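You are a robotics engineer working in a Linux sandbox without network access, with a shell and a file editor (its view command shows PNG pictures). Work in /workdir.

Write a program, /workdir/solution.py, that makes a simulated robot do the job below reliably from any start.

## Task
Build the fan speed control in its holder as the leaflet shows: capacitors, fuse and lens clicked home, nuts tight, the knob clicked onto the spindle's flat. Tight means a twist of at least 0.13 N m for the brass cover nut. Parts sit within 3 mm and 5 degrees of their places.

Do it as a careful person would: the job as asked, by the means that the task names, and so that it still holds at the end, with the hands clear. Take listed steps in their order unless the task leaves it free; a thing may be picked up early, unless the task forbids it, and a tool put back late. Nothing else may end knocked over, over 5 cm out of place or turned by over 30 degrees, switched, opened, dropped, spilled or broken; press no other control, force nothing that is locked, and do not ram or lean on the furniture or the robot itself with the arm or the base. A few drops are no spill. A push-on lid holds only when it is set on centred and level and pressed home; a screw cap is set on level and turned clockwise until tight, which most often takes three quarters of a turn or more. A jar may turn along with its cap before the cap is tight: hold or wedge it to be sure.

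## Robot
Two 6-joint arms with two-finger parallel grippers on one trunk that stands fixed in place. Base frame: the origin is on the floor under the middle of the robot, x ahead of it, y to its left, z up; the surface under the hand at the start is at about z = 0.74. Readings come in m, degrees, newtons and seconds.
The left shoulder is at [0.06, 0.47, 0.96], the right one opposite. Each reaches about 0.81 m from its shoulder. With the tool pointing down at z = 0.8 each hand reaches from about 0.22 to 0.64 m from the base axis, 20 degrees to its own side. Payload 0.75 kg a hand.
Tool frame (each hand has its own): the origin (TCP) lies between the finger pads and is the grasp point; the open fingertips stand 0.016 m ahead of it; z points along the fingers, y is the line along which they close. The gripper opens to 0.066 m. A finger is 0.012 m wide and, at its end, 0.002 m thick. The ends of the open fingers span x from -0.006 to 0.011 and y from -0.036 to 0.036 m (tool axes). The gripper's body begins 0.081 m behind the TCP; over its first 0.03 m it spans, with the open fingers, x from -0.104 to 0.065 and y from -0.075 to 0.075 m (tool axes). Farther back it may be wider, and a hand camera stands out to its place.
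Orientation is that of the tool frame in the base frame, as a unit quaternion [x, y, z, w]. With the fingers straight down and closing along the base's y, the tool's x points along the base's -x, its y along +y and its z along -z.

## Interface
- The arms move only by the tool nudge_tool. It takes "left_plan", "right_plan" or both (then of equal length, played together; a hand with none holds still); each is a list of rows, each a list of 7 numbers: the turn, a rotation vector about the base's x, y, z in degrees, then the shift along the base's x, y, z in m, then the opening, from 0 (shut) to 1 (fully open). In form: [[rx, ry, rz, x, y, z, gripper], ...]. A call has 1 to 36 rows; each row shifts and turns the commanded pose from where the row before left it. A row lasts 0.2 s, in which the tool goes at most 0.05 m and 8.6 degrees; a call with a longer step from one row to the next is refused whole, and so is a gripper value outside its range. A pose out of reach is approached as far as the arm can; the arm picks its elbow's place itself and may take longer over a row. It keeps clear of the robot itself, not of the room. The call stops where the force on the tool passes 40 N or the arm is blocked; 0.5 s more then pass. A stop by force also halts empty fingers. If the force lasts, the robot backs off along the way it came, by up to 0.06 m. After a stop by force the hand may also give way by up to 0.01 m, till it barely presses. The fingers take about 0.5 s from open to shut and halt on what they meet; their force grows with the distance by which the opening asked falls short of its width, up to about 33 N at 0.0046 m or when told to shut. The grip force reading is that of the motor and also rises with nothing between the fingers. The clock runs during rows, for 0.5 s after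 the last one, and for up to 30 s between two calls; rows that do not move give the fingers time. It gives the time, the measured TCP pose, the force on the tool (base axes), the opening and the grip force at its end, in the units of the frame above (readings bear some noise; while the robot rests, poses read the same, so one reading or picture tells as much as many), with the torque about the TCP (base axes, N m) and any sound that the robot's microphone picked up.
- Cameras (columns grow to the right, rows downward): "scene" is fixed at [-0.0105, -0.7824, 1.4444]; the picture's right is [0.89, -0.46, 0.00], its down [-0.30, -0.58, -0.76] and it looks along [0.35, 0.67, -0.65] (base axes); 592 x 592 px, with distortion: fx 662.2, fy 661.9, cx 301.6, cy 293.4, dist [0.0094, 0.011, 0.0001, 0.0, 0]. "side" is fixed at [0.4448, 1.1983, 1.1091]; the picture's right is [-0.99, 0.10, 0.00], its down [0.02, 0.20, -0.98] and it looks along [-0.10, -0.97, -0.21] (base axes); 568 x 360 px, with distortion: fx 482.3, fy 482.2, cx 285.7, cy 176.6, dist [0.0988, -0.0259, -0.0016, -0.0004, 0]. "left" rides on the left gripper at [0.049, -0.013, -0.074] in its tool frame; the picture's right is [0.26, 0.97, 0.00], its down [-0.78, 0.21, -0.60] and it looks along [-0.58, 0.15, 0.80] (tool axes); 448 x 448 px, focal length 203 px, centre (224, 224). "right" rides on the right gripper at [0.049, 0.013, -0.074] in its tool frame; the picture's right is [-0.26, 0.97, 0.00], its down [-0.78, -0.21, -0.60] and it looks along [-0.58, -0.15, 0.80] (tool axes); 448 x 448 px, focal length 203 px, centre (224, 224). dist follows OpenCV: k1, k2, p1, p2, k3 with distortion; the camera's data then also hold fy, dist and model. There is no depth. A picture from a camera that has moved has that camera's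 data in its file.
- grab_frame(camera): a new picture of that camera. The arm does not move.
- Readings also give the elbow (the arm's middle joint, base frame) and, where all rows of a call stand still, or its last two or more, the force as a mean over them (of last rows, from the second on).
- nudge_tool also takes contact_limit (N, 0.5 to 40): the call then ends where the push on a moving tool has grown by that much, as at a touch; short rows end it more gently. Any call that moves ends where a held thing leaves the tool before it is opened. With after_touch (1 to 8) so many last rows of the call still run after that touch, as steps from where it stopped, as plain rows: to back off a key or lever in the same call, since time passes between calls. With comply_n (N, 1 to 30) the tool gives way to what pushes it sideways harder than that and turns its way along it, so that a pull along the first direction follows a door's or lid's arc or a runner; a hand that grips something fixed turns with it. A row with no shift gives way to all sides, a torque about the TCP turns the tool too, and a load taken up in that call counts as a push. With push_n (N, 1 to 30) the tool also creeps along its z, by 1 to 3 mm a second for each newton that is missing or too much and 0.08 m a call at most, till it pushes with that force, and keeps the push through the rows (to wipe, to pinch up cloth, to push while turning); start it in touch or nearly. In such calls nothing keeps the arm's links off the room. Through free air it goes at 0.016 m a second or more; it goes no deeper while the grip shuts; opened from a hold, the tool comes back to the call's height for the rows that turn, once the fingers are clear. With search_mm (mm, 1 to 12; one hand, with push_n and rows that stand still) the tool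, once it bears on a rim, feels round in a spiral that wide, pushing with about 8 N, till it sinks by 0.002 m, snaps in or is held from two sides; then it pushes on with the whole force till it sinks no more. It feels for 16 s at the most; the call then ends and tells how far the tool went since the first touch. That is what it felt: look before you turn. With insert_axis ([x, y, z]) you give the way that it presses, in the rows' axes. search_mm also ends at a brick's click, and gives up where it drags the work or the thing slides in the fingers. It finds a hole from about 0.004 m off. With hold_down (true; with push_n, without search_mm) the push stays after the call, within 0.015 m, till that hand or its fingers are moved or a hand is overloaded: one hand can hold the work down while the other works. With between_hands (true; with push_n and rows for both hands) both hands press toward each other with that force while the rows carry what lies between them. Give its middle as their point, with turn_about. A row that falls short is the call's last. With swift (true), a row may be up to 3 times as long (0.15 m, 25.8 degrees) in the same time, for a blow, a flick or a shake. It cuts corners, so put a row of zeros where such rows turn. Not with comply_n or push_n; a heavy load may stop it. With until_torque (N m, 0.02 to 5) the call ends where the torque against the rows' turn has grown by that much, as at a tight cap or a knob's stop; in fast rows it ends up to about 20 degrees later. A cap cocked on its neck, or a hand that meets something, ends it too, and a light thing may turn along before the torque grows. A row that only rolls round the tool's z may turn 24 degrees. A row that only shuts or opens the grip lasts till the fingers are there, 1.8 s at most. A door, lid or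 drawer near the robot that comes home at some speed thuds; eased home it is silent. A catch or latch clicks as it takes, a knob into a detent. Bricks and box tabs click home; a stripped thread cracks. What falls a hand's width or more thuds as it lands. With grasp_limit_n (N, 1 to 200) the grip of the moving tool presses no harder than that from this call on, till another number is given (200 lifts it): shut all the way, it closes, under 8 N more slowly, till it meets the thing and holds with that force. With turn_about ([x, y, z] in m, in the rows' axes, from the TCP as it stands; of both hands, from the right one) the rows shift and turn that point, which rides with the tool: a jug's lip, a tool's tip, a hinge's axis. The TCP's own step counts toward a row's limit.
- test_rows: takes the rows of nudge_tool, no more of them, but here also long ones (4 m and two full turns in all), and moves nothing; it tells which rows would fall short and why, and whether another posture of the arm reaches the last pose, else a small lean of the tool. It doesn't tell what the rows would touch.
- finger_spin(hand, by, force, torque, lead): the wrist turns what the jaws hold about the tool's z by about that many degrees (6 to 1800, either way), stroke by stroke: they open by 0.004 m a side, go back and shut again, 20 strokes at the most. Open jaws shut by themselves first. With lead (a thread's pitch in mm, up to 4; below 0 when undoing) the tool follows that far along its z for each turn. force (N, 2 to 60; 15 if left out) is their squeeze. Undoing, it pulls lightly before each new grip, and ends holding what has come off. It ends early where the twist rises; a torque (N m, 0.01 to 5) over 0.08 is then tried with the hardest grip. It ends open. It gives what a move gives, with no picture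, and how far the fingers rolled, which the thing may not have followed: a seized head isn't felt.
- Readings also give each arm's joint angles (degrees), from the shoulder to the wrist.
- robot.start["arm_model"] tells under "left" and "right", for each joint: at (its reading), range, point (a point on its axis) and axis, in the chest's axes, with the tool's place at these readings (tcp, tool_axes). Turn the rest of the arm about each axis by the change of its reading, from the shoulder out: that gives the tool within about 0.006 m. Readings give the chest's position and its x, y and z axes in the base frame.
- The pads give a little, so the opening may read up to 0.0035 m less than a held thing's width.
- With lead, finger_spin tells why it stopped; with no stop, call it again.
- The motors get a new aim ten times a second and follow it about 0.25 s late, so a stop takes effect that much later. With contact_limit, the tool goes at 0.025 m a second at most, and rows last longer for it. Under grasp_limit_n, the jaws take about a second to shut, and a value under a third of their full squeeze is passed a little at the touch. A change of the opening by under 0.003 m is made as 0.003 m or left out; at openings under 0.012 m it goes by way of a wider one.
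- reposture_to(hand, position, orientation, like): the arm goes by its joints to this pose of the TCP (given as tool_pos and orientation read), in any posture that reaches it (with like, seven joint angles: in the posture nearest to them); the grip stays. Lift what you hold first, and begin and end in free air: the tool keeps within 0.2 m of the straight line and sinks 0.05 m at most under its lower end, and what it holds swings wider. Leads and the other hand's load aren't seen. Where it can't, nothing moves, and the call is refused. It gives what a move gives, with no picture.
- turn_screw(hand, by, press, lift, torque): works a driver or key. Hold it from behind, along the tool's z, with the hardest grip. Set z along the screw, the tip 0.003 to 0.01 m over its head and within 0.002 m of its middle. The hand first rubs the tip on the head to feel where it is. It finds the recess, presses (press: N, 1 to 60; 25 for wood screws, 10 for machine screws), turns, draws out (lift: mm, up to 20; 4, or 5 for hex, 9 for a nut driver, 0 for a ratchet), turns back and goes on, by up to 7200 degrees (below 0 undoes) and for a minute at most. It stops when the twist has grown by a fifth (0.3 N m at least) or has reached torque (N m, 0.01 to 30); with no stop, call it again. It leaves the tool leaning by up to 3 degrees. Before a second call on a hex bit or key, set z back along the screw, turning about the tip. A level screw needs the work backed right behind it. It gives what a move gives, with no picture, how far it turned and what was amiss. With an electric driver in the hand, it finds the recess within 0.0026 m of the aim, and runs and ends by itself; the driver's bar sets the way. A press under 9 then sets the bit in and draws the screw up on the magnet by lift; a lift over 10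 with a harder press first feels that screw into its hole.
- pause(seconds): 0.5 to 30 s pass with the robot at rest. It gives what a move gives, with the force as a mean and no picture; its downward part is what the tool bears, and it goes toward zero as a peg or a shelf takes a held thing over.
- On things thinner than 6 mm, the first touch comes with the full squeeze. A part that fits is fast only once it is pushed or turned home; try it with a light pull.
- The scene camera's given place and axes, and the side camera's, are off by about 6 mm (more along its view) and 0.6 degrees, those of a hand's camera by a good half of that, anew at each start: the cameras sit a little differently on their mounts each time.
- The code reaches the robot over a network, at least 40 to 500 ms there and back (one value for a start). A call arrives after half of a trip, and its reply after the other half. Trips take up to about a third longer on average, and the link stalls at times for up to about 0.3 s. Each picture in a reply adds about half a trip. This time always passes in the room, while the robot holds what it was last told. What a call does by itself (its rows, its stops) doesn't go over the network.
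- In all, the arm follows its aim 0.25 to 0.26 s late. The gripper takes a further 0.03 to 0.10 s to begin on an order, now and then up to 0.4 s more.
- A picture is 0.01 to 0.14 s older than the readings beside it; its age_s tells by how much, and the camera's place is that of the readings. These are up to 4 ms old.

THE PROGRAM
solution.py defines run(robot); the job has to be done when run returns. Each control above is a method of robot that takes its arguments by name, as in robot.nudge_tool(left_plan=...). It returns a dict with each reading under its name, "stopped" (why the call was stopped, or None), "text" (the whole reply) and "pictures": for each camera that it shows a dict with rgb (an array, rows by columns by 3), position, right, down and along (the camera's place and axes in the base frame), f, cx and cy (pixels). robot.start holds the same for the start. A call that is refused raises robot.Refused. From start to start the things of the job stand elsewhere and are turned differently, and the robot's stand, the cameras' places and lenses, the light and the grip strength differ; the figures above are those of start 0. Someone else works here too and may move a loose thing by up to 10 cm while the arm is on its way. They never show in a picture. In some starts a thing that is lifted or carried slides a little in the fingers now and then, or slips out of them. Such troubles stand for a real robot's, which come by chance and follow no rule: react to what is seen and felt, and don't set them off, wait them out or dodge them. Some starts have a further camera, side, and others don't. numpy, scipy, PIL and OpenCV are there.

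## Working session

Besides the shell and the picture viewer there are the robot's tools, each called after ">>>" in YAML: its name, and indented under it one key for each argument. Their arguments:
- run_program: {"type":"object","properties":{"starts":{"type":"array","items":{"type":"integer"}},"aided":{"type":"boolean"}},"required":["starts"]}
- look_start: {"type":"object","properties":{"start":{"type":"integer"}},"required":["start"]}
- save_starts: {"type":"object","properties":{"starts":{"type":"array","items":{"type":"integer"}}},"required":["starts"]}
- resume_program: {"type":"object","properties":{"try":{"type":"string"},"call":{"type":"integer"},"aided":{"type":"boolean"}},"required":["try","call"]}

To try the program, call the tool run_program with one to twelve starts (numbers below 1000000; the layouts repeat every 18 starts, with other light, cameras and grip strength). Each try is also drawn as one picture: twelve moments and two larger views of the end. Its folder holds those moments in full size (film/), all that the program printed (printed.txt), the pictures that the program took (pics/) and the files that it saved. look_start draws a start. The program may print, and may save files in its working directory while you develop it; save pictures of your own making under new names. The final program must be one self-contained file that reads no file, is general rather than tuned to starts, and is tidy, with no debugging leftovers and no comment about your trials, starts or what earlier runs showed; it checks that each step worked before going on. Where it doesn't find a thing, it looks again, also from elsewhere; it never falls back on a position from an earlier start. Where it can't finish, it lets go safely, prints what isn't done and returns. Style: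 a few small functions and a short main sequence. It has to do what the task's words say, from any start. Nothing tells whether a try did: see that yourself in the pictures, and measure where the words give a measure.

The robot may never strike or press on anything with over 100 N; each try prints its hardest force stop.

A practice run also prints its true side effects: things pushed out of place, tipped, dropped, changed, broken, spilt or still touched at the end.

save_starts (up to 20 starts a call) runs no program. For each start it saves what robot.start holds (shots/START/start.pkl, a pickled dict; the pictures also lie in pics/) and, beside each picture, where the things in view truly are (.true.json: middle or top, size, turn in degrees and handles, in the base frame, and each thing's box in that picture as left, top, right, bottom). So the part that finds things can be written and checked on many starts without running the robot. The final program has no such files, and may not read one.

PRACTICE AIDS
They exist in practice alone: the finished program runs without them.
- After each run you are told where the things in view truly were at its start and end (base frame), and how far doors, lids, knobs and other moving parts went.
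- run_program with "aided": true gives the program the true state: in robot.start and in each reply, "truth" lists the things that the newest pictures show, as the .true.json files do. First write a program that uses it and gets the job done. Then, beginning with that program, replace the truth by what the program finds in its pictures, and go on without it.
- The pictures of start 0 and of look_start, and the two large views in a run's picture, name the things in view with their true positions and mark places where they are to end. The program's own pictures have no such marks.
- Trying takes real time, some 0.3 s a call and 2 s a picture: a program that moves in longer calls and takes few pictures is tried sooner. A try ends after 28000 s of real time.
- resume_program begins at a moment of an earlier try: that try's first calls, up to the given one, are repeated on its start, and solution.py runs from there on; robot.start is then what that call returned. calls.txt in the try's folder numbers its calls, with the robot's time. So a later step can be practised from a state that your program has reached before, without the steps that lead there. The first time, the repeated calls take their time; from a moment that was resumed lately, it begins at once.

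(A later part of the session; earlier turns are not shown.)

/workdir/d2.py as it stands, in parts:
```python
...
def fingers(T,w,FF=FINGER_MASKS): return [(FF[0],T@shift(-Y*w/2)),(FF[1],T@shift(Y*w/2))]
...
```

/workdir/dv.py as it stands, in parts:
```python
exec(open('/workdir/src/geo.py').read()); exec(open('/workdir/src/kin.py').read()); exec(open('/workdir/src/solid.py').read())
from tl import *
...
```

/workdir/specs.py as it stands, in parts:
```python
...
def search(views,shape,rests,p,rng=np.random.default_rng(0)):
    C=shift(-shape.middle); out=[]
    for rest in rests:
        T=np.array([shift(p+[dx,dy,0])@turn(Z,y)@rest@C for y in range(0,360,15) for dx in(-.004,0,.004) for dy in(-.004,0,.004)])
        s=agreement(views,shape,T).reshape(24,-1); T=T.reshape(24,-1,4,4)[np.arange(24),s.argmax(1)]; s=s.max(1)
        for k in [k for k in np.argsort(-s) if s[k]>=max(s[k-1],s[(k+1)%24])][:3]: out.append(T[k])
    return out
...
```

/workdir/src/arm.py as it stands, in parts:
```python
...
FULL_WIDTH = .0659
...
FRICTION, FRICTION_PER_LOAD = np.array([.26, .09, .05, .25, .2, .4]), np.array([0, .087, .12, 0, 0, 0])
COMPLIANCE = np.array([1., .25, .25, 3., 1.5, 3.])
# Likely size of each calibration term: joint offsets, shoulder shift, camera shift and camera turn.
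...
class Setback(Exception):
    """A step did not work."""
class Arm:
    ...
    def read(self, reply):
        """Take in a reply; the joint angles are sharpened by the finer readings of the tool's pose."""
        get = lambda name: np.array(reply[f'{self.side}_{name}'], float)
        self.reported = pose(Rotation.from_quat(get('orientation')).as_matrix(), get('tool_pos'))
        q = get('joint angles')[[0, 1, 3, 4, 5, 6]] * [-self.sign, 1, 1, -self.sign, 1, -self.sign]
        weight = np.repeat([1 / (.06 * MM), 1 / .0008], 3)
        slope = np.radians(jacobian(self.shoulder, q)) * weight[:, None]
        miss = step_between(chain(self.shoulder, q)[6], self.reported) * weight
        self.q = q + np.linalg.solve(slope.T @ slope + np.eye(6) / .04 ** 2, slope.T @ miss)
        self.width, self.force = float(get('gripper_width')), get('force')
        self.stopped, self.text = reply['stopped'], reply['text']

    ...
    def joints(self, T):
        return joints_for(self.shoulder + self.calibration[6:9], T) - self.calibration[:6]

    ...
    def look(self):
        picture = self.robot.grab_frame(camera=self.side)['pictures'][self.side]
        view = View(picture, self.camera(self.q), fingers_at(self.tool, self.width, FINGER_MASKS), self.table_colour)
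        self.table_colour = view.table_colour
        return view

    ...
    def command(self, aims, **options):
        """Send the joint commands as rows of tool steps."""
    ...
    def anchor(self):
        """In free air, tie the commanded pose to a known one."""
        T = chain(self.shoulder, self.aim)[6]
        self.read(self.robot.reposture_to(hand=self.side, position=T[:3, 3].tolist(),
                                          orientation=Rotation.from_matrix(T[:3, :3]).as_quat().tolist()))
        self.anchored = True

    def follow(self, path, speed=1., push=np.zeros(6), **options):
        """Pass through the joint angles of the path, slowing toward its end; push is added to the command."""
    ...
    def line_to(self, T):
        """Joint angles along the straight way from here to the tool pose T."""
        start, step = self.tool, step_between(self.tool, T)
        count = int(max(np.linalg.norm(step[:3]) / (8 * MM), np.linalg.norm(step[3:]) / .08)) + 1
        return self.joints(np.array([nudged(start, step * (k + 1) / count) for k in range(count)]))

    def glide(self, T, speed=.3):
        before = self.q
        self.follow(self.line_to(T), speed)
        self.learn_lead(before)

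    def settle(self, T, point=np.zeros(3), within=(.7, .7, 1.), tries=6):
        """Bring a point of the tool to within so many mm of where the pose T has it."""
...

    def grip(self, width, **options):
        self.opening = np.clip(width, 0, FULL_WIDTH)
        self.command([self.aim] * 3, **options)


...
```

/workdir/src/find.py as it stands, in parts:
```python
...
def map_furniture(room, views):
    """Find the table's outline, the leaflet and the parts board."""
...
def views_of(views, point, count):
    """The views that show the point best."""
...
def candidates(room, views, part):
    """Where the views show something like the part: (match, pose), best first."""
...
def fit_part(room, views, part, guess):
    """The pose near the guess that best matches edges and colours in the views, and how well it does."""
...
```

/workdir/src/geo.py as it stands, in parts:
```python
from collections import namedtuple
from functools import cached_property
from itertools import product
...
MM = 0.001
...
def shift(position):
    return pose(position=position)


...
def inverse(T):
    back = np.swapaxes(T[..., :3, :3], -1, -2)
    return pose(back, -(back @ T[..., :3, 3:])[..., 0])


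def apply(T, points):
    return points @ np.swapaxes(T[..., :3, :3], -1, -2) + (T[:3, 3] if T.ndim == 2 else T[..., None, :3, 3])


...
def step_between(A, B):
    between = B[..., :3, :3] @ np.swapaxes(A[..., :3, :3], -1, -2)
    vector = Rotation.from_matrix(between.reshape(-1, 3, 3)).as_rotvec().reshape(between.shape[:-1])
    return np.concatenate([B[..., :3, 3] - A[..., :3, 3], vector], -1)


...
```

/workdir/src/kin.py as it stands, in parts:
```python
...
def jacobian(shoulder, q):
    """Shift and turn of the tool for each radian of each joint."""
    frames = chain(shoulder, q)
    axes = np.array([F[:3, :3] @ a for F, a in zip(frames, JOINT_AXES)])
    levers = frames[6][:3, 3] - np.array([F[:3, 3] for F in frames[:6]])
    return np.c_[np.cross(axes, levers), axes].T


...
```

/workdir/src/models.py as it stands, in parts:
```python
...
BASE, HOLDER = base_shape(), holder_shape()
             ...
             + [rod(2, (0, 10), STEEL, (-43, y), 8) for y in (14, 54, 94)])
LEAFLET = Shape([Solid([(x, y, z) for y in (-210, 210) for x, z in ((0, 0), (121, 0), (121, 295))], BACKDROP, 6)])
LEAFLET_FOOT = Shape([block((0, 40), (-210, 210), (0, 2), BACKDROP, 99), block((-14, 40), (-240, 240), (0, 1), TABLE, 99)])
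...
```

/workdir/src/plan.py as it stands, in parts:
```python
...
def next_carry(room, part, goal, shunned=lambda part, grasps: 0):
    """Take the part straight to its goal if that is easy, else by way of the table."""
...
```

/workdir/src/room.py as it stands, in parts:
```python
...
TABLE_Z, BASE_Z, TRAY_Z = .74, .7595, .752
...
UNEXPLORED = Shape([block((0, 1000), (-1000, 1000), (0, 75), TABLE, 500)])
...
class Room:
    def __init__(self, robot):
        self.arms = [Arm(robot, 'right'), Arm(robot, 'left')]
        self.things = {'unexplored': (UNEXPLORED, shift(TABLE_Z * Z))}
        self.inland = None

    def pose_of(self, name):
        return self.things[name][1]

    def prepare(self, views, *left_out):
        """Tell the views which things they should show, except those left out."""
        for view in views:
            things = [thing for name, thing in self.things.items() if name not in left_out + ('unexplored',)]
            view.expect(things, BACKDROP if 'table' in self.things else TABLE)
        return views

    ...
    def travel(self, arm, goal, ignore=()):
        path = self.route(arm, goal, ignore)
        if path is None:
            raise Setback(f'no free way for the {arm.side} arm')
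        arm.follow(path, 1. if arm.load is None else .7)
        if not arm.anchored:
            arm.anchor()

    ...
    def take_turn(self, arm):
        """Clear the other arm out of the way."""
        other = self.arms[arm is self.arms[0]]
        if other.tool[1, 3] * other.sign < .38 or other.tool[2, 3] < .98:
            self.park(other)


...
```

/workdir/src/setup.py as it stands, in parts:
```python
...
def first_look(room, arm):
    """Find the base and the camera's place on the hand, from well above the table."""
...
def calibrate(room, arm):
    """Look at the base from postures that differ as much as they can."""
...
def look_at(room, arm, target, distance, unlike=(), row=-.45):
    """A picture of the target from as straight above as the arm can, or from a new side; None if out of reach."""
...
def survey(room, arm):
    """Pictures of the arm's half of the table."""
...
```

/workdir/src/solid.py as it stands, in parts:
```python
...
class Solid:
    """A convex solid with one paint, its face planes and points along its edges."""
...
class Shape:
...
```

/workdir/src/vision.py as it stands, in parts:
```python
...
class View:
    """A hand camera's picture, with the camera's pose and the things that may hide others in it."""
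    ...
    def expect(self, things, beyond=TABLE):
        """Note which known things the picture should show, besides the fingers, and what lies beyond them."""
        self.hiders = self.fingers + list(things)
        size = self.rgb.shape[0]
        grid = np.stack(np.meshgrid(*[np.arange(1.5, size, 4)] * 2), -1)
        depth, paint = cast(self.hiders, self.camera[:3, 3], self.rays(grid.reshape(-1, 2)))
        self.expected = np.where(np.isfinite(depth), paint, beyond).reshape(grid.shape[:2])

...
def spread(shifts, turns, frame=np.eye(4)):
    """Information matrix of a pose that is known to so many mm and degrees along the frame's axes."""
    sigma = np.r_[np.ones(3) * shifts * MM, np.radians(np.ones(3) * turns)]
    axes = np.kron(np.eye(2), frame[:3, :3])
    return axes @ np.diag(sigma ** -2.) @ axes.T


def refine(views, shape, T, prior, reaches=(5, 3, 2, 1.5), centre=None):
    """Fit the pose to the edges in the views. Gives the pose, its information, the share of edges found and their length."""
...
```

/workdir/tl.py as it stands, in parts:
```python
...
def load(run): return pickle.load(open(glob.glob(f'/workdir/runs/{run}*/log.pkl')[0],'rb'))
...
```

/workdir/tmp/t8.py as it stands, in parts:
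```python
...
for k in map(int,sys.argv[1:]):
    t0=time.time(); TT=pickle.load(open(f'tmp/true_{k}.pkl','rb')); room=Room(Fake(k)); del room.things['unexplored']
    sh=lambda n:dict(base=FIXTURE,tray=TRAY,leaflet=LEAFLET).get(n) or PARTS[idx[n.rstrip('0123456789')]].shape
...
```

View /workdir/tmp/a.png

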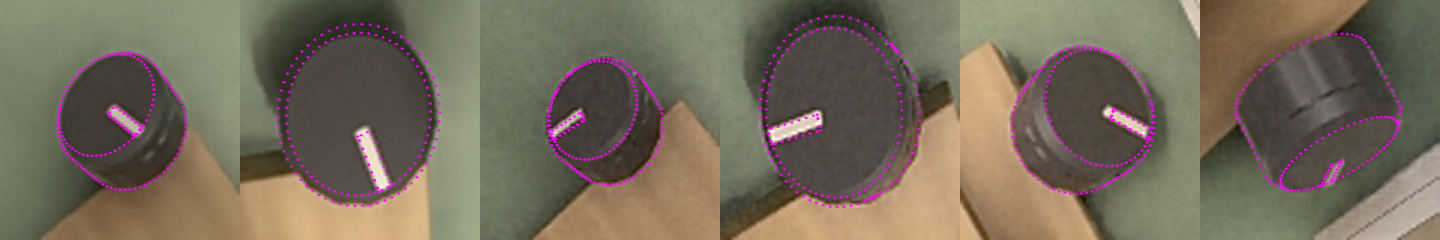

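```bash
cd /workdir && cat >> src/find.py <<'E'


def find_among(room, views, part):
    """Place the part where the views show it best; False if they don't show it."""
    found = candidates(room, views, part)
    fits = [fit_part(room, views_of(views, apply(T, part.shape.middle), 4) or views, part, T)
            for match, T in found if match > max(found[0][0] - .2, 0)]
    fits = [fit for fit in fits if fit[1] > .33 and fit[2] > .1]
    if fits:
        room.things[part.name] = (part.shape, max(fits, key=lambda fit: fit[1] + .5 * fit[2])[0])
    report('find', part.name, [(round(float(f[1]), 2), round(float(f[2]), 2)) for f in fits])
    return bool(fits)


def nearest_arm(room, point):
    return min(room.arms, key=lambda arm: np.linalg.norm(point - arm.shoulder))


def inspect(room, part):
    """Look at the part from close by and from three sides; False if it isn't where it was."""
    guess, views = room.pose_of(part.name), []
    middle, size = apply(guess, part.shape.middle), np.linalg.norm(part.shape.high - part.shape.middle)
    for extra in (.02, 0, 0):
        arm = nearest_arm(room, middle)
        arm.opening = FULL_WIDTH
        view = look_at(room, arm, middle, .115 + size * .8 + extra, views, -.3)
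        views += [view] if view else []
    if not views:
        return False
    T, share, match = fit_part(room, views, part, guess)
    report('inspect', part.name, len(views), share, match, views=views, part=part, T=T)
    if share < .33 or match < .2:
        return False
    room.things[part.name] = (part.shape, T)
    return True


def locate(room, part):
    """Make sure where the part is: look where it was, then round about, then all over the table."""
    if part.name in room.things:
        if inspect(room, part):
            return
        middle = apply(room.things.pop(part.name)[1], part.shape.middle) * [1, 1, 0] + TRAY_Z * Z
        with room.careful():
            views = [look_at(room, nearest_arm(room, middle + step), middle + step, .22)
                     for step in .06 * np.array([-X, Y, X, -Y])]
        if find_among(room, [view for view in views if view], part) and inspect(room, part):
            return
    room.things.pop(part.name, None)
    with room.careful():
        views = survey(room, room.arms[0]) + survey(room, room.arms[1])
    if not (find_among(room, views, part) and inspect(room, part)):
        room.things.pop(part.name, None)
        raise Setback(f'the {part.name} is not to be seen')
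E
python - <<'E'
s=open('/workdir/src/room.py').read()
s=s.replace("""    def prepare(self""","""    @contextmanager
    def careful(self):
        \"\"\"Keep well above the table while it isn't known what stands on it.\"\"\"
        self.things['unexplored'] = (UNEXPLORED, shift(TABLE_Z * Z))
        try:
            yield
        finally:
            del self.things['unexplored']

    def prepare(self""").replace("self.things = {'unexplored': (UNEXPLORED, shift(TABLE_Z * Z))}\n        self.inland = None","self.things, self.inland = {}, None")
open('/workdir/src/room.py','w').write(s)
s=open('/workdir/src/geo.py').read()
s=s.replace("from functools","from contextlib import contextmanager\nfrom functools")
open('/workdir/src/geo.py','w').write(s)
for f in ('sim.py','tmp/t8.py'):
    s=open('/workdir/'+f).read().replace("; del room.things['unexplored']",""); open('/workdir/'+f,'w').write(s)
s=open('/workdir/src/arm.py').read()
s=s.replace("self.width, self.force = float(get('gripper_width')), get('force')","self.width, self.force, self.torque = float(get('gripper_width')), get('force'), get('torque')")
s=s.replace("""    def grip(self""","""    def pushing(self, point, force, torque=np.zeros(3)):
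        \"\"\"What to add to the joint command to press with this force and torque at a point of the tool.\"\"\"
        wrench = np.r_[force, torque + np.cross(self.tool[:3, :3] @ point, force)]
        return COMPLIANCE * (jacobian(self.shoulder, self.q + self.calibration[:6]).T @ wrench)

    def grip(self""")
s=s.replace("COMPLIANCE = np.array([1., .25, .25, 3., 1.5, 3.])","COMPLIANCE = np.array([1.3, .22, .25, 5., 1.5, 5.])")
open('/workdir/src/arm.py','w').write(s)
s=open('/workdir/src/setup.py').read()
s+='''

def get_to_know(room):
    """Calibrate both arms on the base, and find the furniture and the parts."""
    views = []
    with room.careful():
        for arm in room.arms:
            arm.anchor()
        for arm in room.arms:
            room.take_turn(arm)
            first_look(room, arm)
            room.things['leaflet'] = (ANY_LEAFLET, room.pose_of('base') @ shift([.08, 0, TABLE_Z - BASE_Z]))
            calibrate(room, arm)
            report('calibration', arm.side, len(arm.sightings), arm.calibration * np.r_[[1] * 6, [1e3] * 6, [57] * 3], cal=arm.calibration, mount=arm.mount, base=room.pose_of('base'))
            views += survey(room, arm)
    del room.things['leaflet']
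    map_furniture(room, views)
    for part in sorted(PARTS, key=lambda part: -np.prod(np.sort(np.ptp(part.shape.solids[0].corners, axis=0))[1:])):
        find_among(room, views, part)
    for view in views: report('survey', view=view)
'''
open('/workdir/src/setup.py','w').write(s)
s=open('/workdir/src/models.py').read()
s=s.replace("""LEAFLET = Shape([Solid([(x, y, z) for y in (-210, 210) for x, z in ((0, 0), (121, 0), (121, 295))], BACKDROP, 6)])""","""LEAFLET, ANY_LEAFLET = (Shape([Solid([(x, y, z) for y in (-half, half) for x, z in ((0, 0), (121, 0), (121, 295))], BACKDROP, 6)])
                        for half in (210, 340))""")
open('/workdir/src/models.py','w').write(s)
E
cat > src/work.py <<'E'


# ---------------------------------------------------------------- picking up and putting down

def see_load(room, arm, part, view=None):
    """Measure how the part sits in the fingers."""
    view, = room.prepare([view or arm.look()], part.name)
    tool = arm.tool
    fit = refine([view], part.shape, tool @ arm.load[1], spread((2, .3, 2), (1.5, 5, 1.5), tool), (9, 6, 4, 3, 2, 1.5))
    report('load', part.name, fit.share, step_between(arm.load[1], inverse(tool) @ fit.pose) * np.repeat([1e3, 57.3], 3), views=[view], part=part, T=fit.pose)
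    if fit.share < .25:
        raise Setback(f'the {part.name} does not show in the fingers')
    arm.load = (part.shape, inverse(tool) @ fit.pose)
    return view


def pick(room, part, carry):
    arm, before = carry.arm, room.pose_of(part.name)
    room.take_turn(arm)
    arm.opening = max(carry.opening, .045)
    room.travel(arm, arm.joints(carry.pick @ shift(-BACK_OFF * Z)))
    views = room.prepare([arm.look()], part.name)
    fit = refine(views, part.shape, before, spread((1.5, 1.5, .6), (.7, .7, 2)), (7, 5, 3, 2, 1.5))
    report('approach', part.name, fit.share, step_between(before, fit.pose) * np.repeat([1e3, 57.3], 3), views=views, part=part, T=fit.pose)
    if fit.share < .3:
        raise Setback(f'the {part.name} has moved')
    tool, arm.opening = fit.pose @ inverse(before) @ carry.pick, carry.opening
    arm.glide(tool @ shift(-15 * MM * Z))
    arm.glide(tool @ shift(-4 * MM * Z), .1)
    arm.settle(tool, FINGERTIP, tries=4)
    report('at grasp', step_between(tool, arm.tool) * np.repeat([1e3, 57.3], 3))
    arm.grip(0)
    report('gripped', arm.width * 1e3, carry.width * 1e3)
    if abs(arm.width - carry.width + MM) > 3.5 * MM:
        arm.grip(carry.opening)
        back_off(arm)
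        raise Setback(f'the fingers missed the {part.name}')
    arm.load = (part.shape, inverse(tool) @ fit.pose)
    del room.things[part.name]
    arm.glide(shift(LIFT * Z) @ arm.tool, .2)
    see_load(room, arm, part)


def back_off(arm):
    arm.glide(arm.tool @ shift(-BACK_OFF * Z), .25)


def let_go(room, arm, part):
    room.things[part.name] = (part.shape, arm.tool @ arm.load[1])
    arm.load = None
    arm.grip(arm.width + 6.5 * MM)
    back_off(arm)


def put(room, arm, part, target):
    """Set the part down on the table."""
    room.travel(arm, arm.joints(shift(25 * MM * Z) @ target @ inverse(arm.load[1])))
    see_load(room, arm, part)
    tool = target @ inverse(arm.load[1])
    arm.glide(shift(4 * MM * Z) @ tool, .2)
    arm.glide(shift(-.7 * MM * Z) @ tool, .06)
    report('put', step_between(tool, arm.tool) * np.repeat([1e3, 57.3], 3))
    let_go(room, arm, part)


# ---------------------------------------------------------------- fitting

def see_assembly(room, view):
    """The base's pose as this picture has it, judged by the cover once that is on."""
    name, shape = ('cover', room.things['cover'][0]) if 'cover' in room.fitted else ('base', BASE)
    others = [thing for key, thing in room.things.items() if key != name]
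    view.expect(others + [(shape, tool @ T) for tool, (shape, T) in [(arm.tool, arm.load) for arm in room.arms if arm.load]]
                + [(HOLDER, room.pose_of('base'))])
    fit = refine([view], shape, room.pose_of(name), spread((1.2, 1.2, .6), (.15, .15, .4)), (6, 4, 3, 2, 1.5))
    report('assembly', fit.share, step_between(room.pose_of(name), fit.pose) * np.repeat([1e3, 57.3], 3), views=[view], shape=name, T=fit.pose)
    return fit.pose if fit.share > .3 else room.pose_of(name)


def line_up(room, arm, part, place):
    """Hold the part just above where it enters; gives its pose at home as seen from there."""
    home = room.pose_of('base') @ place
    room.travel(arm, arm.joints(shift((part.entry + 12 * MM) * Z) @ home @ inverse(arm.load[1])))
    for height in (5 * MM, 2 * MM):
        home = see_assembly(room, see_load(room, arm, part)) @ place
        tool = shift((part.entry + height) * Z) @ home @ inverse(arm.load[1])
        arm.glide(tool, .1)
        arm.settle(tool, arm.load[1][:3, 3], (.45, .45, 1.2))
    return home
E
echo "geo kin solid vision models parts arm room setup plan find work" > order
sed -i 's/self.things, self.inland = {}, None/self.things, self.inland, self.fitted = {}, None, set()/' src/room.py
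cat > dev.py <<'E'


import pickle, time, traceback, re
np.set_printoptions(suppress=True, linewidth=200, precision=2)
LOG = []
QUIET = {'sight', 'survey', 'close', 'mount'}
def _vd(view): return dict(pic=view.picture, camera=view.camera, colour=view.table_colour, hand=view.hand, truth=view.truth)
def report(*words, view=None, views=None, part=None, **data):
    if words[0] not in QUIET: print('%5.0f' % CLOCK[0], *[round(float(w), 2) if isinstance(w, (float, np.floating)) else w for w in words], flush=True)
    if view is not None or data or views:
        entry = dict(kind='report', new=1, tag=words[0], words=words, t=CLOCK[0], **data)
        if view is not None: entry.update(_vd(view))
        if views: entry.update(views=[_vd(v) for v in views])
        if ROOM: entry.update(things={n: T for n, (s, T) in ROOM[0].things.items()})
        if part: entry.update(part=part.name)
        LOG.append(entry)
CLOCK, TRUTH, ROOM, REPLY = [0.], [None], [], [None]
MOUNT0 = {}
_View_init, _look, _read, _Arm_init, _Room_init = View.__init__, Arm.look, Arm.read, Arm.__init__, Room.__init__
def _vi(self, picture, *a):
    _View_init(self, picture, *a); self.picture = picture
View.__init__ = _vi
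def _ri(self, robot):
    _Room_init(self, robot); ROOM[:] = [self]
Room.__init__ = _ri
_KEYS = set()
class _Spy:
    def __init__(s, robot): s._r = robot
    def __getattr__(s, n):
        f = getattr(s._r, n)
        if not callable(f) or isinstance(f, type): return f
        def g(**k):
            r = f(**k); CLOCK[0] = r.get('clock', CLOCK[0]) or CLOCK[0]; TRUTH[0] = r.get('truth') or TRUTH[0]; REPLY[0] = r
            for key in set(r) - _KEYS:
                if len(_KEYS) > 15: print('   new key', key, str(r[key])[:200] if key not in ('truth', 'pictures') else '')
            _KEYS.update(r)
            heard = [l for l in r['text'].split('\n') if re.search('sound|heard|click|thud|crack', l.lower())]
            if heard: print('%5.0f' % CLOCK[0], 'SOUND', heard)
            if r.get('stopped'): print('%5.0f' % CLOCK[0], 'STOPPED', r['stopped'])
            return r
        return g
def _ai(self, robot, side):
    _Arm_init(self, _Spy(robot), side); MOUNT0[side] = self.mount; TRUTH[0] = robot.start.get('truth')
Arm.__init__ = _ai
def _lk(self):
    v = _look(self); v.hand = dict(side=self.side, tool=self.tool, width=self.width, q=self.q); v.truth = TRUTH[0]; return v
Arm.look = _lk
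def _rd(self, reply):
    _read(self, reply)
    if hasattr(self, 'mount'): LOG.append(dict(kind='move', h=self.side, q=self.q, aim=self.aim, T=self.tool, F=self.force, M=self.torque, w=self.width, t=CLOCK[0]))
Arm.read = _rd
_command = Arm.command
def _cm(self, aims, **o):
    _command(self, aims, **o); LOG[-1].update(aim=self.aim, sent=True, load=self.load is not None)
Arm.command = _cm
def dump(): pickle.dump(LOG, open('log.pkl', 'wb'))
def truth(name, tr=None):
    tr = tr or TRUTH[0] or []; tr = tr['things'] if isinstance(tr, dict) else tr
    return [t for t in tr if name in t['name']]
def describe(T):
    z = T[:3, 2]; return 'h%.0f t%.0f %s' % (np.degrees(np.arctan2(z[1], z[0])), np.degrees(np.arccos(-z[2])), 'top' if T[2, 0] > 0 else 'low')
def mmdeg(step): return step * np.repeat([1e3, 57.3], 3)
E
cat > tmp/e9.py <<'E'
def seat0(room, arm, part, place):
    home = line_up(room, arm, part, place)
    held = arm.load[1]; tool = home @ inverse(held); tip = held[:3, 3]
    off = lambda: mmdeg(step_between(home, arm.tool @ held))
    report('hover', off())
    for h in np.linspace(part.entry - 1.5 * MM, -1.5 * MM, 3):
        arm.follow(arm.line_to(shift(h * Z) @ tool), .05); report('down', h * 1e3, off(), arm.force)
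    for F in (4, 10, 16, 22, 28):
        arm.follow([arm.joints(tool)], .05, arm.pushing(tip, -F * Z)); arm.command([arm.aim] * 3)
        report('press', F, off(), arm.force, arm.torque, arm.width * 1e3, arm.aim[1])
    report('pressed', view=arm.look())
    arm.follow([arm.q], .05); report('eased', off())
    see_load(room, arm, part)
    let_go(room, arm, part)
    report('after', [(t['centre'], t['yaw'], t['tilt']) for t in truth(part.name.split()[0] + ' ') + truth('control base')], view=arm.look())
def run(robot):
    t0 = time.time()
    try: print(len(open('/workdir/order').read()))
    except Exception as e: print('no file access', e)
    room = Room(robot)
    try:
        get_to_know(room); print('real', time.time() - t0)
        for part in PARTS[:4]:
            try:
                for n in range(4):
                    locate(room, part)
                    c = next_carry(room, part, room.pose_of('base') @ part.place)
                    report('carry', part.name, c.arm.side, c.width * 1e3, describe(c.pick), describe(c.target @ c.grasp), c.last)
                    pick(room, part, c)
                    if c.last:
                        seat0(room, c.arm, part, inverse(room.pose_of('base')) @ c.target); break
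                    put(room, c.arm, part, c.target)
            except Setback as e:
                report('SETBACK', str(e))
                if any(a.load for a in room.arms): break
    except Exception: traceback.print_exc(file=__import__('sys').stdout)
    finally:
        dump(); print('real', time.time() - t0)
E
./mk dev.py tmp/e9.py
```

```text
1550 solution.py
```

>>> run_program:
  starts: [0,4,1]
  aided: true

```text
start 0: the program ran to its end; ended at 354 s after 125 calls; force stops 0; side effects: none; picture: runs/011_start0/film.png
truly, at the start (base frame, m): white contact disc middle [0.331, 0.109, 0.744], turned 63.0 degrees; wiper spindle middle [0.313, -0.277, 0.781], turned 120.0 degrees; pressure spring middle [0.466, -0.449, 0.748], turned -44.0 degrees; cream cover middle [0.468, 0.299, 0.763], turned 19.0 degrees; red film capacitor middle [0.258, -0.293, 0.745], turned 155.0 degrees; yellow film capacitor middle [0.296, -0.087, 0.746], turned 49.0 degrees; blue film capacitor middle [0.323, -0.168, 0.747], turned 113.0 degrees; porcelain fuse carrier middle [0.412, -0.508, 0.746], turned -106.0 degrees; brass cover nut middle [0.293, -0.433, 0.749], turned -112.0 degrees; brass cover nut middle [0.445, -0.26, 0.749], turned 38.0 degrees; red lamp lens middle [0.486, -0.341, 0.747], turned -94.0 degrees; black pointer knob middle [0.339, -0.477, 0.756], turned -93.0 degrees; speed control base middle [0.415, -0.07, 0.779], turned -90.0 degrees; speed control leaflet middle [0.567, -0.07, 0.887], turned -88.0 degrees; speed control parts board middle [0.368, -0.339, 0.751], turned -80.0 degrees
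truly, at the end (base frame, m): white contact disc middle [0.331, 0.109, 0.744], turned 63.0 degrees; wiper spindle middle [0.313, -0.277, 0.781], turned 120.0 degrees; pressure spring middle [0.466, -0.449, 0.748], turned -44.0 degrees; cream cover middle [0.468, 0.299, 0.763], turned 19.0 degrees; red film capacitor middle [0.258, -0.293, 0.745], turned 155.0 degrees; yellow film capacitor middle [0.296, -0.087, 0.746], turned 49.0 degrees; blue film capacitor middle [0.302, -0.169, 0.747], turned -120.0 degrees; porcelain fuse carrier middle [0.412, -0.508, 0.746], turned -106.0 degrees; brass cover nut middle [0.293, -0.433, 0.749], turned -112.0 degrees; brass cover nut middle [0.445, -0.26, 0.749], turned 38.0 degrees; red lamp lens middle [0.486, -0.341, 0.747], turned -94.0 degrees; black pointer knob middle [0.339, -0.477, 0.756], turned -93.0 degrees; speed control base middle [0.415, -0.07, 0.779], turned -90.0 degrees; speed control leaflet middle [0.567, -0.07, 0.887], turned -88.0 degrees; speed control parts board middle [0.368, -0.339, 0.751], turned -80.0 degrees; motor parts board middle [0.335, 0.745, 0.752], turned -90.0 degrees
truly, parts that move: light switch rocker turns from -7 (shut) to 7 (open) degrees: 7 at the start, 7 to 7 on the way, 7 at the end
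34 inspect blue capacitor 3 0.61 0.87
  234 carry blue capacitor right 33.6 h138 t0 top h150 t0 low False
  247 approach blue capacitor 0.81 [-0.62 -0.5   0.48  0.11  0.01 -0.55]
  256 at grasp [-1.24 -0.59 -0.96 -0.18  0.04  0.17]
  258 gripped 32.8 33.6
  260 load blue capacitor 0.69 [-0.78 -0.09 -1.53  0.21  0.21  0.8 ]
  268 load blue capacitor 0.68 [-0.29 -0.09  0.01  0.14  2.36 -0.46]
  272 put [-0.28  1.21 -0.26  0.26 -0.01  0.1 ]
   new key right hand out of reach, approached as far as the arm can row 5 (row 5: the arm would meet the robot's body; short by 0.004 m and 4.0 degrees)
  286 inspect blue capacitor 3 0.63 0.71
  286 carry blue capacitor right 33.6 h-29 t53 low h0 t38 top True
  301 approach blue capacitor 0.85 [-0.28 -1.42 -0.82 -0.36 -0.2  -0.35]
   new key the right wrist leant on something, up to 15 N 
   new key the right wrist leant on something, up to 19 N 
   new key the right wrist leant on something, up to 16 N 
   new key the right wrist leant on something, up to 7 N 
   new key the right wrist leant on something, up to 14 N 
   new key the right wrist leant on something, up to 13 N 
Traceback (most recent call last):
  File "solution.py", line 1541, in run
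    pick(room, part, c)
    ~~~~^^^^^^^^^^^^^^^
  File "solution.py", line 1392, in pick
    arm.settle(tool, FINGERTIP, tries=4)
    ~~~~~~~~~~^^^^^^^^^^^^^^^^^^^^^^^^^^
  File "solution.py", line 731, in settle
    self.follow([self.q + move], .1)
    ~~~~~~~~~~~^^^^^^^^^^^^^^^^^^^^^
  File "solution.py", line 698, in follow
    self.command(cut_into_rows(self.shoulder, self.aim, aims), **options)
    ~~~~~~~~~~~~^^^^^^^^^^^^^^^^^^^^^^^^^^^^^^^^^^^^^^^^^^^^^^^^^^^^^^^^^
  File "solution.py", line 1504, in _cm
    _command(self, aims, **o); LOG[-1].update(aim=self.aim, sent=True, load=self.load is not None)
    ~~~~~~~~^^^^^^^^^^^^^^^^^
  File "solution.py", line 670, in command
    self.read(self.robot.nudge_tool(**{f'{self.side}_plan': rows.tolist()}, **options))
              ~~~~~~~~~~~~~~~~~~~~~^^^^^^^^^^^^^^^^^^^^^^^^^^^^^^^^^^^^^^^^^^^^^^^^^^^
  File "solution.py", line 1483, in g
    r = f(**k); CLOCK[0] = r.get('clock', CLOCK[0]) or CLOCK[0]; TRUTH[0] = r.get('truth') or TRUTH[0]; REPLY[0] = r
Refused: row 1 steps farther than a row can; nothing moved
real 341.88166999816895

start 4: the program ran to its end; ended at 755 s after 338 calls; force stops 1, the hardest at 40 N; side effects: none; picture: runs/011_start4/film.png
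truly, at the start (base frame, m): white contact disc middle [0.405, 0.188, 0.744], turned 25.0 degrees; wiper spindle middle [0.463, -0.379, 0.769], turned 55.0 degrees; pressure spring middle [0.454, -0.239, 0.76], turned 132.0 degrees; cream cover middle [0.46, 0.36, 0.763], turned -35.0 degrees; red film capacitor middle [0.476, 0.199, 0.745], turned -49.0 degrees; yellow film capacitor middle [0.551, -0.237, 0.746], turned 6.0 degrees; blue film capacitor middle [0.325, -0.137, 0.747], turned -38.0 degrees; porcelain fuse carrier middle [0.52, -0.103, 0.747], turned 38.0 degrees; brass cover nut middle [0.402, -0.09, 0.749], turned -51.0 degrees; brass cover nut middle [0.55, -0.174, 0.749], turned -170.0 degrees; red lamp lens middle [0.375, -0.041, 0.747], turned -94.0 degrees; black pointer knob middle [0.333, -0.295, 0.749], turned 60.0 degrees; speed control base middle [0.465, 0.03, 0.779], turned -90.0 degrees; speed control parts board middle [0.44, -0.235, 0.751], turned -90.0 degrees; speed control leaflet middle [0.621, 0.03, 0.887], turned -90.0 degrees
truly, at the end (base frame, m): white contact disc middle [0.405, 0.188, 0.744], turned 25.0 degrees; wiper spindle middle [0.463, -0.379, 0.769], turned 55.0 degrees; pressure spring middle [0.454, -0.239, 0.76], turned 132.0 degrees; cream cover middle [0.467, 0.382, 0.763], turned -25.0 degrees; red film capacitor middle [0.424, 0.074, 0.767], turned 86.0 degrees; yellow film capacitor middle [0.475, 0.066, 0.768], turned -90.0 degrees; blue film capacitor middle [0.329, -0.014, 0.747], turned -105.0 degrees; porcelain fuse carrier middle [0.464, 0.101, 0.775], turned 90.0 degrees; brass cover nut middle [0.402, -0.09, 0.749], turned -51.0 degrees; brass cover nut middle [0.55, -0.174, 0.749], turned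 -170.0 degrees; red lamp lens middle [0.375, -0.041, 0.747], turned -94.0 degrees; black pointer knob middle [0.333, -0.295, 0.749], turned 60.0 degrees; speed control base middle [0.464, 0.031, 0.779], turned -90.0 degrees; speed control leaflet middle [0.621, 0.03, 0.887], turned -90.0 degrees; speed control parts board middle [0.44, -0.235, 0.751], turned -90.0 degrees
truly, parts that move: light switch rocker turns from -7 (shut) to 7 (open) degrees: 7 at the start, 7 to 7 on the way, 7 at the end
9 press 28 [-15.5   -0.48 -10.33  -5.25   6.81   5.63] [ 3.5 -5.8 31.5] [ 0.2  -0.2   0.01] 25.0 46.46
  609 pressed
  610 eased [-15.77  -0.97 -10.1   -4.86   6.75   5.47]
  610 load red capacitor 0.64 [ 2.6  -0.05 -2.48 -2.5   1.31  3.4 ]
  614 after [([0.424, 0.073, 0.767], 87.0, 98), ([0.375, -0.041, 0.747], -94.0, 0), ([0.464, 0.031, 0.779], -90.0, 0)]
  639 inspect fuse 3 0.66 0.91
  639 carry fuse right 33.7 h34 t13 low h90 t23 low False
  647 approach fuse 0.75 [-0.81 -0.58 -0.77  0.1   0.21  0.13]
  652 at grasp [ 0.34 -0.25  0.34  0.17 -0.11  0.03]
  654 gripped 32.6 33.7
  656 load fuse 0.68 [-2.13 -0.09  1.25  0.09  1.04 -0.66]
  661 load fuse 0.69 [-0.31  0.08  0.71  0.78 -1.26  0.58]
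  665 put [ 0.89  0.02 -0.66 -0.01 -0.31  0.03]
  686 inspect fuse 3 0.7 0.84
  686 carry fuse left 25.6 h-89 t45 low h-90 t45 top True
  693 approach fuse 0.79 [ 0.08  0.52 -0.39 -0.23 -0.16 -0.34]
  702 at grasp [-1.89  0.58 -1.13  1.78  0.97 -0.47]
  704 gripped 25.0 25.6
  706 load fuse 0.73 [-3.15 -0.   -2.02 -0.13 -6.12  0.02]
  718 load fuse 0.76 [-0.59  0.   -0.7   0.22 -3.24 -0.12]
  718 assembly 0.68 [-0.08  0.58 -0.92  0.22 -0.    0.11]
  728 load fuse 0.72 [-0.21  0.   -0.36 -0.14 -1.24  0.18]
  728 assembly 0.67 [-0.21  0.56 -0.46  0.18 -0.04  0.15]
  737 hover [-0.39  0.91  6.78 -0.28  0.1   0.15]
  738 down 4.5 [ 1.14 -0.08  6.88 -0.05 -0.2   0.05] [-6.9  5.7  5.6]
  740 down 1.5 [ 2.46 -0.57  6.23 -0.45 -0.16  0.08] [-7.3  6.3  9.2]
  742 down -1.5 [ 3.01 -0.65  5.85 -0.46 -0.27  0.2 ] [0.  3.8 7.7]
  745 press 4 [ 2.37 -0.78  5.18 -0.02 -0.82 -0.4 ] [ 2.1  1.6 12.9] [-0.09  0.13  0.03] 25.0 43.57
   new key heard snap
  747 SOUND ['heard: snap']
  748 press 10 [ 0.77  1.66  0.94  2.12 -2.23 -1.73] [ 2.2 -1.9 16.7] [-0.22  0.07  0.33] 25.0 44.27
  753 press 16 [ 1.3   4.22  0.12  3.57 -3.53 -3.35] [ 5.9 -7.5 23. ] [-0.18  0.02  0.19] 25.0 44.96
   new key stopped in row 4 (left hand) the force on the tool passed its limit at 40 N (the readings are from after the stop); the commanded pose is now the measured one
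   new key stops so far 1, the hardest at 40 N
  754 STOPPED stopped in row 4 (left hand): the force on the tool passed its limit at 40 N (the readings are from after the stop); the commanded pose is now the measured one
  754 SETBACK the left arm was stopped: stopped in row 4 (left hand): the force on the tool passed its limit at 40 N (the readings are from after the stop); the commanded pose is now the measured one
real 672.2685286998749

start 1: the program ran to its end; ended at 327 s after 150 calls; force stops 1, the hardest at 40 N; side effects: rg base is still touched; rg blue is still touched; picture: runs/011_start1/film.png
truly, at the start (base frame, m): white contact disc middle [0.439, 0.241, 0.744], turned -16.0 degrees; wiper spindle middle [0.545, -0.19, 0.781], turned 72.0 degrees; pressure spring middle [0.624, -0.107, 0.746], turned -4.0 degrees; cream cover middle [0.582, 0.271, 0.763], turned -92.0 degrees; red film capacitor middle [0.433, -0.307, 0.745], turned 79.0 degrees; yellow film capacitor middle [0.444, 0.071, 0.746], turned 56.0 degrees; blue film capacitor middle [0.417, -0.264, 0.747], turned -14.0 degrees; porcelain fuse carrier middle [0.437, -0.212, 0.746], turned -61.0 degrees; brass cover nut middle [0.638, -0.337, 0.749], turned -51.0 degrees; brass cover nut middle [0.637, -0.219, 0.749], turned -147.0 degrees; red lamp lens middle [0.682, -0.303, 0.747], turned -85.0 degrees; black pointer knob middle [0.463, -0.011, 0.749], turned 153.0 degrees; speed control base middle [0.565, 0.03, 0.779], turned -90.0 degrees; speed control parts board middle [0.54, -0.235, 0.751], turned -90.0 degrees; speed control leaflet middle [0.721, 0.03, 0.887], turned -90.0 degrees
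truly, at the end (base frame, m): white contact disc middle [0.439, 0.241, 0.744], turned -16.0 degrees; wiper spindle middle [0.545, -0.19, 0.781], turned 72.0 degrees; pressure spring middle [0.624, -0.107, 0.746], turned -4.0 degrees; cream cover middle [0.582, 0.271, 0.763], turned -92.0 degrees; red film capacitor middle [0.433, -0.307, 0.745], turned 79.0 degrees; yellow film capacitor middle [0.444, 0.071, 0.746], turned 56.0 degrees; blue film capacitor middle [0.579, 0.072, 0.774], turned 95.0 degrees; porcelain fuse carrier middle [0.437, -0.212, 0.746], turned -61.0 degrees; brass cover nut middle [0.638, -0.337, 0.749], turned -51.0 degrees; brass cover nut middle [0.637, -0.219, 0.749], turned -147.0 degrees; red lamp lens middle [0.682, -0.303, 0.747], turned -85.0 degrees; black pointer knob middle [0.463, -0.011, 0.749], turned 153.0 degrees; speed control base middle [0.565, 0.03, 0.779], turned -89.0 degrees; speed control leaflet middle [0.721, 0.03, 0.887], turned -90.0 degrees; speed control parts board middle [0.54, -0.235, 0.751], turned -90.0 degrees
capacitor [(0.76, 0.82)]
  153 find red capacitor [(0.68, 0.82)]
  153 find fuse [(0.68, 0.73)]
  153 find near nut [(0.64, 0.6), (0.7, 0.68)]
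  153 find far nut [(0.64, 0.6)]
  153 find spindle []
  153 find lens [(0.69, 0.56)]
  153 find spring [(0.54, 0.24), (0.42, 0.14)]
real 223.93599390983582
  197 inspect blue capacitor 3 0.72 0.77
  197 carry blue capacitor right 33.6 h75 t8 top h-15 t8 top False
  214 approach blue capacitor 0.75 [-0.3   0.21 -0.62  0.25 -0.04  0.51]
  222 at grasp [ 2.    2.    1.77  0.36 -1.06 -0.04]
  223 gripped 32.8 33.6
  225 load blue capacitor 0.76 [-3.83 -0.08  1.8   0.3  -0.23  0.19]
  240 load blue capacitor 0.7 [-0.49 -0.37  0.47  0.23  2.24 -0.11]
  243 put [ 0.58  0.45 -0.78  0.1  -0.17 -0.23]
  259 inspect blue capacitor 3 0.74 0.75
  259 carry blue capacitor left 33.6 h-14 t53 low h0 t38 top True
  271 approach blue capacitor 0.79 [ 0.53  0.42  0.37 -0.18 -0.81  0.46]
  277 at grasp [ 0.4  -0.33  0.21 -0.63  0.31 -0.19]
  278 gripped 32.9 33.6
  280 load blue capacitor 0.74 [-0.31  0.08 -0.64 -0.29  0.39  0.87]
  296 load blue capacitor 0.76 [ 0.03  0.05 -0.12  0.34 -0.45 -0.64]
  296 assembly 0.68 [-0.16 -0.38 -0.42 -0.09  0.2   0.24]
  304 load blue capacitor 0.74 [-0.03  0.04  0.34 -0.05  0.3   0.05]
  304 assembly 0.69 [-0.01 -0.29 -0.26 -0.06  0.27  0.22]
  312 hover [ 0.77 -0.18  7.52  0.07 -0.15 -0.  ]
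  313 down 4.5 [ 1.01 -1.52  5.62 -0.09 -0.55 -0.47] [ 3.6 -4.   2.9]
  314 down 1.5 [ 1.11 -1.21  6.09 -0.1  -0.47 -0.17] [-6.9  6.1  4.5]
  316 down -1.5 [ 1.14 -2.27  5.36 -0.24 -0.51 -0.27] [-4.8  2.5  4.8]
  319 press 4 [ 0.95 -2.33  5.14 -0.8  -0.15  0.06] [ 2.5 -1.2  9.4] [ 0.17 -0.12 -0.23] 32.9 57.97
  322 press 10 [ 0.26 -1.91  5.08 -2.14  0.97  1.2 ] [ 2.4  2.4 14.5] [-0.07 -0.36 -0.35] 32.9 58.84
  326 press 16 [-1.1  -1.46  4.66 -3.4   2.14  2.25] [ 7.2 -3.9 21.1] [ 0.15 -0.24 -0.19] 32.9 59.7
   new key stopped in row 4 (left hand) the force on the tool passed its limit at 40 N (the readings are from after the stop); the commanded pose is now the measured one
   new key stops so far 1, the hardest at 40 N
  327 STOPPED stopped in row 4 (left hand): the force on the tool passed its limit at 40 N (the readings are from after the stop); the commanded pose is now the measured one
  327 SETBACK the left arm was stopped: stopped in row 4 (left hand): the force on the tool passed its limit at 40 N (the readings are from after the stop); the commanded pose is now the measured one
real 355.53865027427673
```

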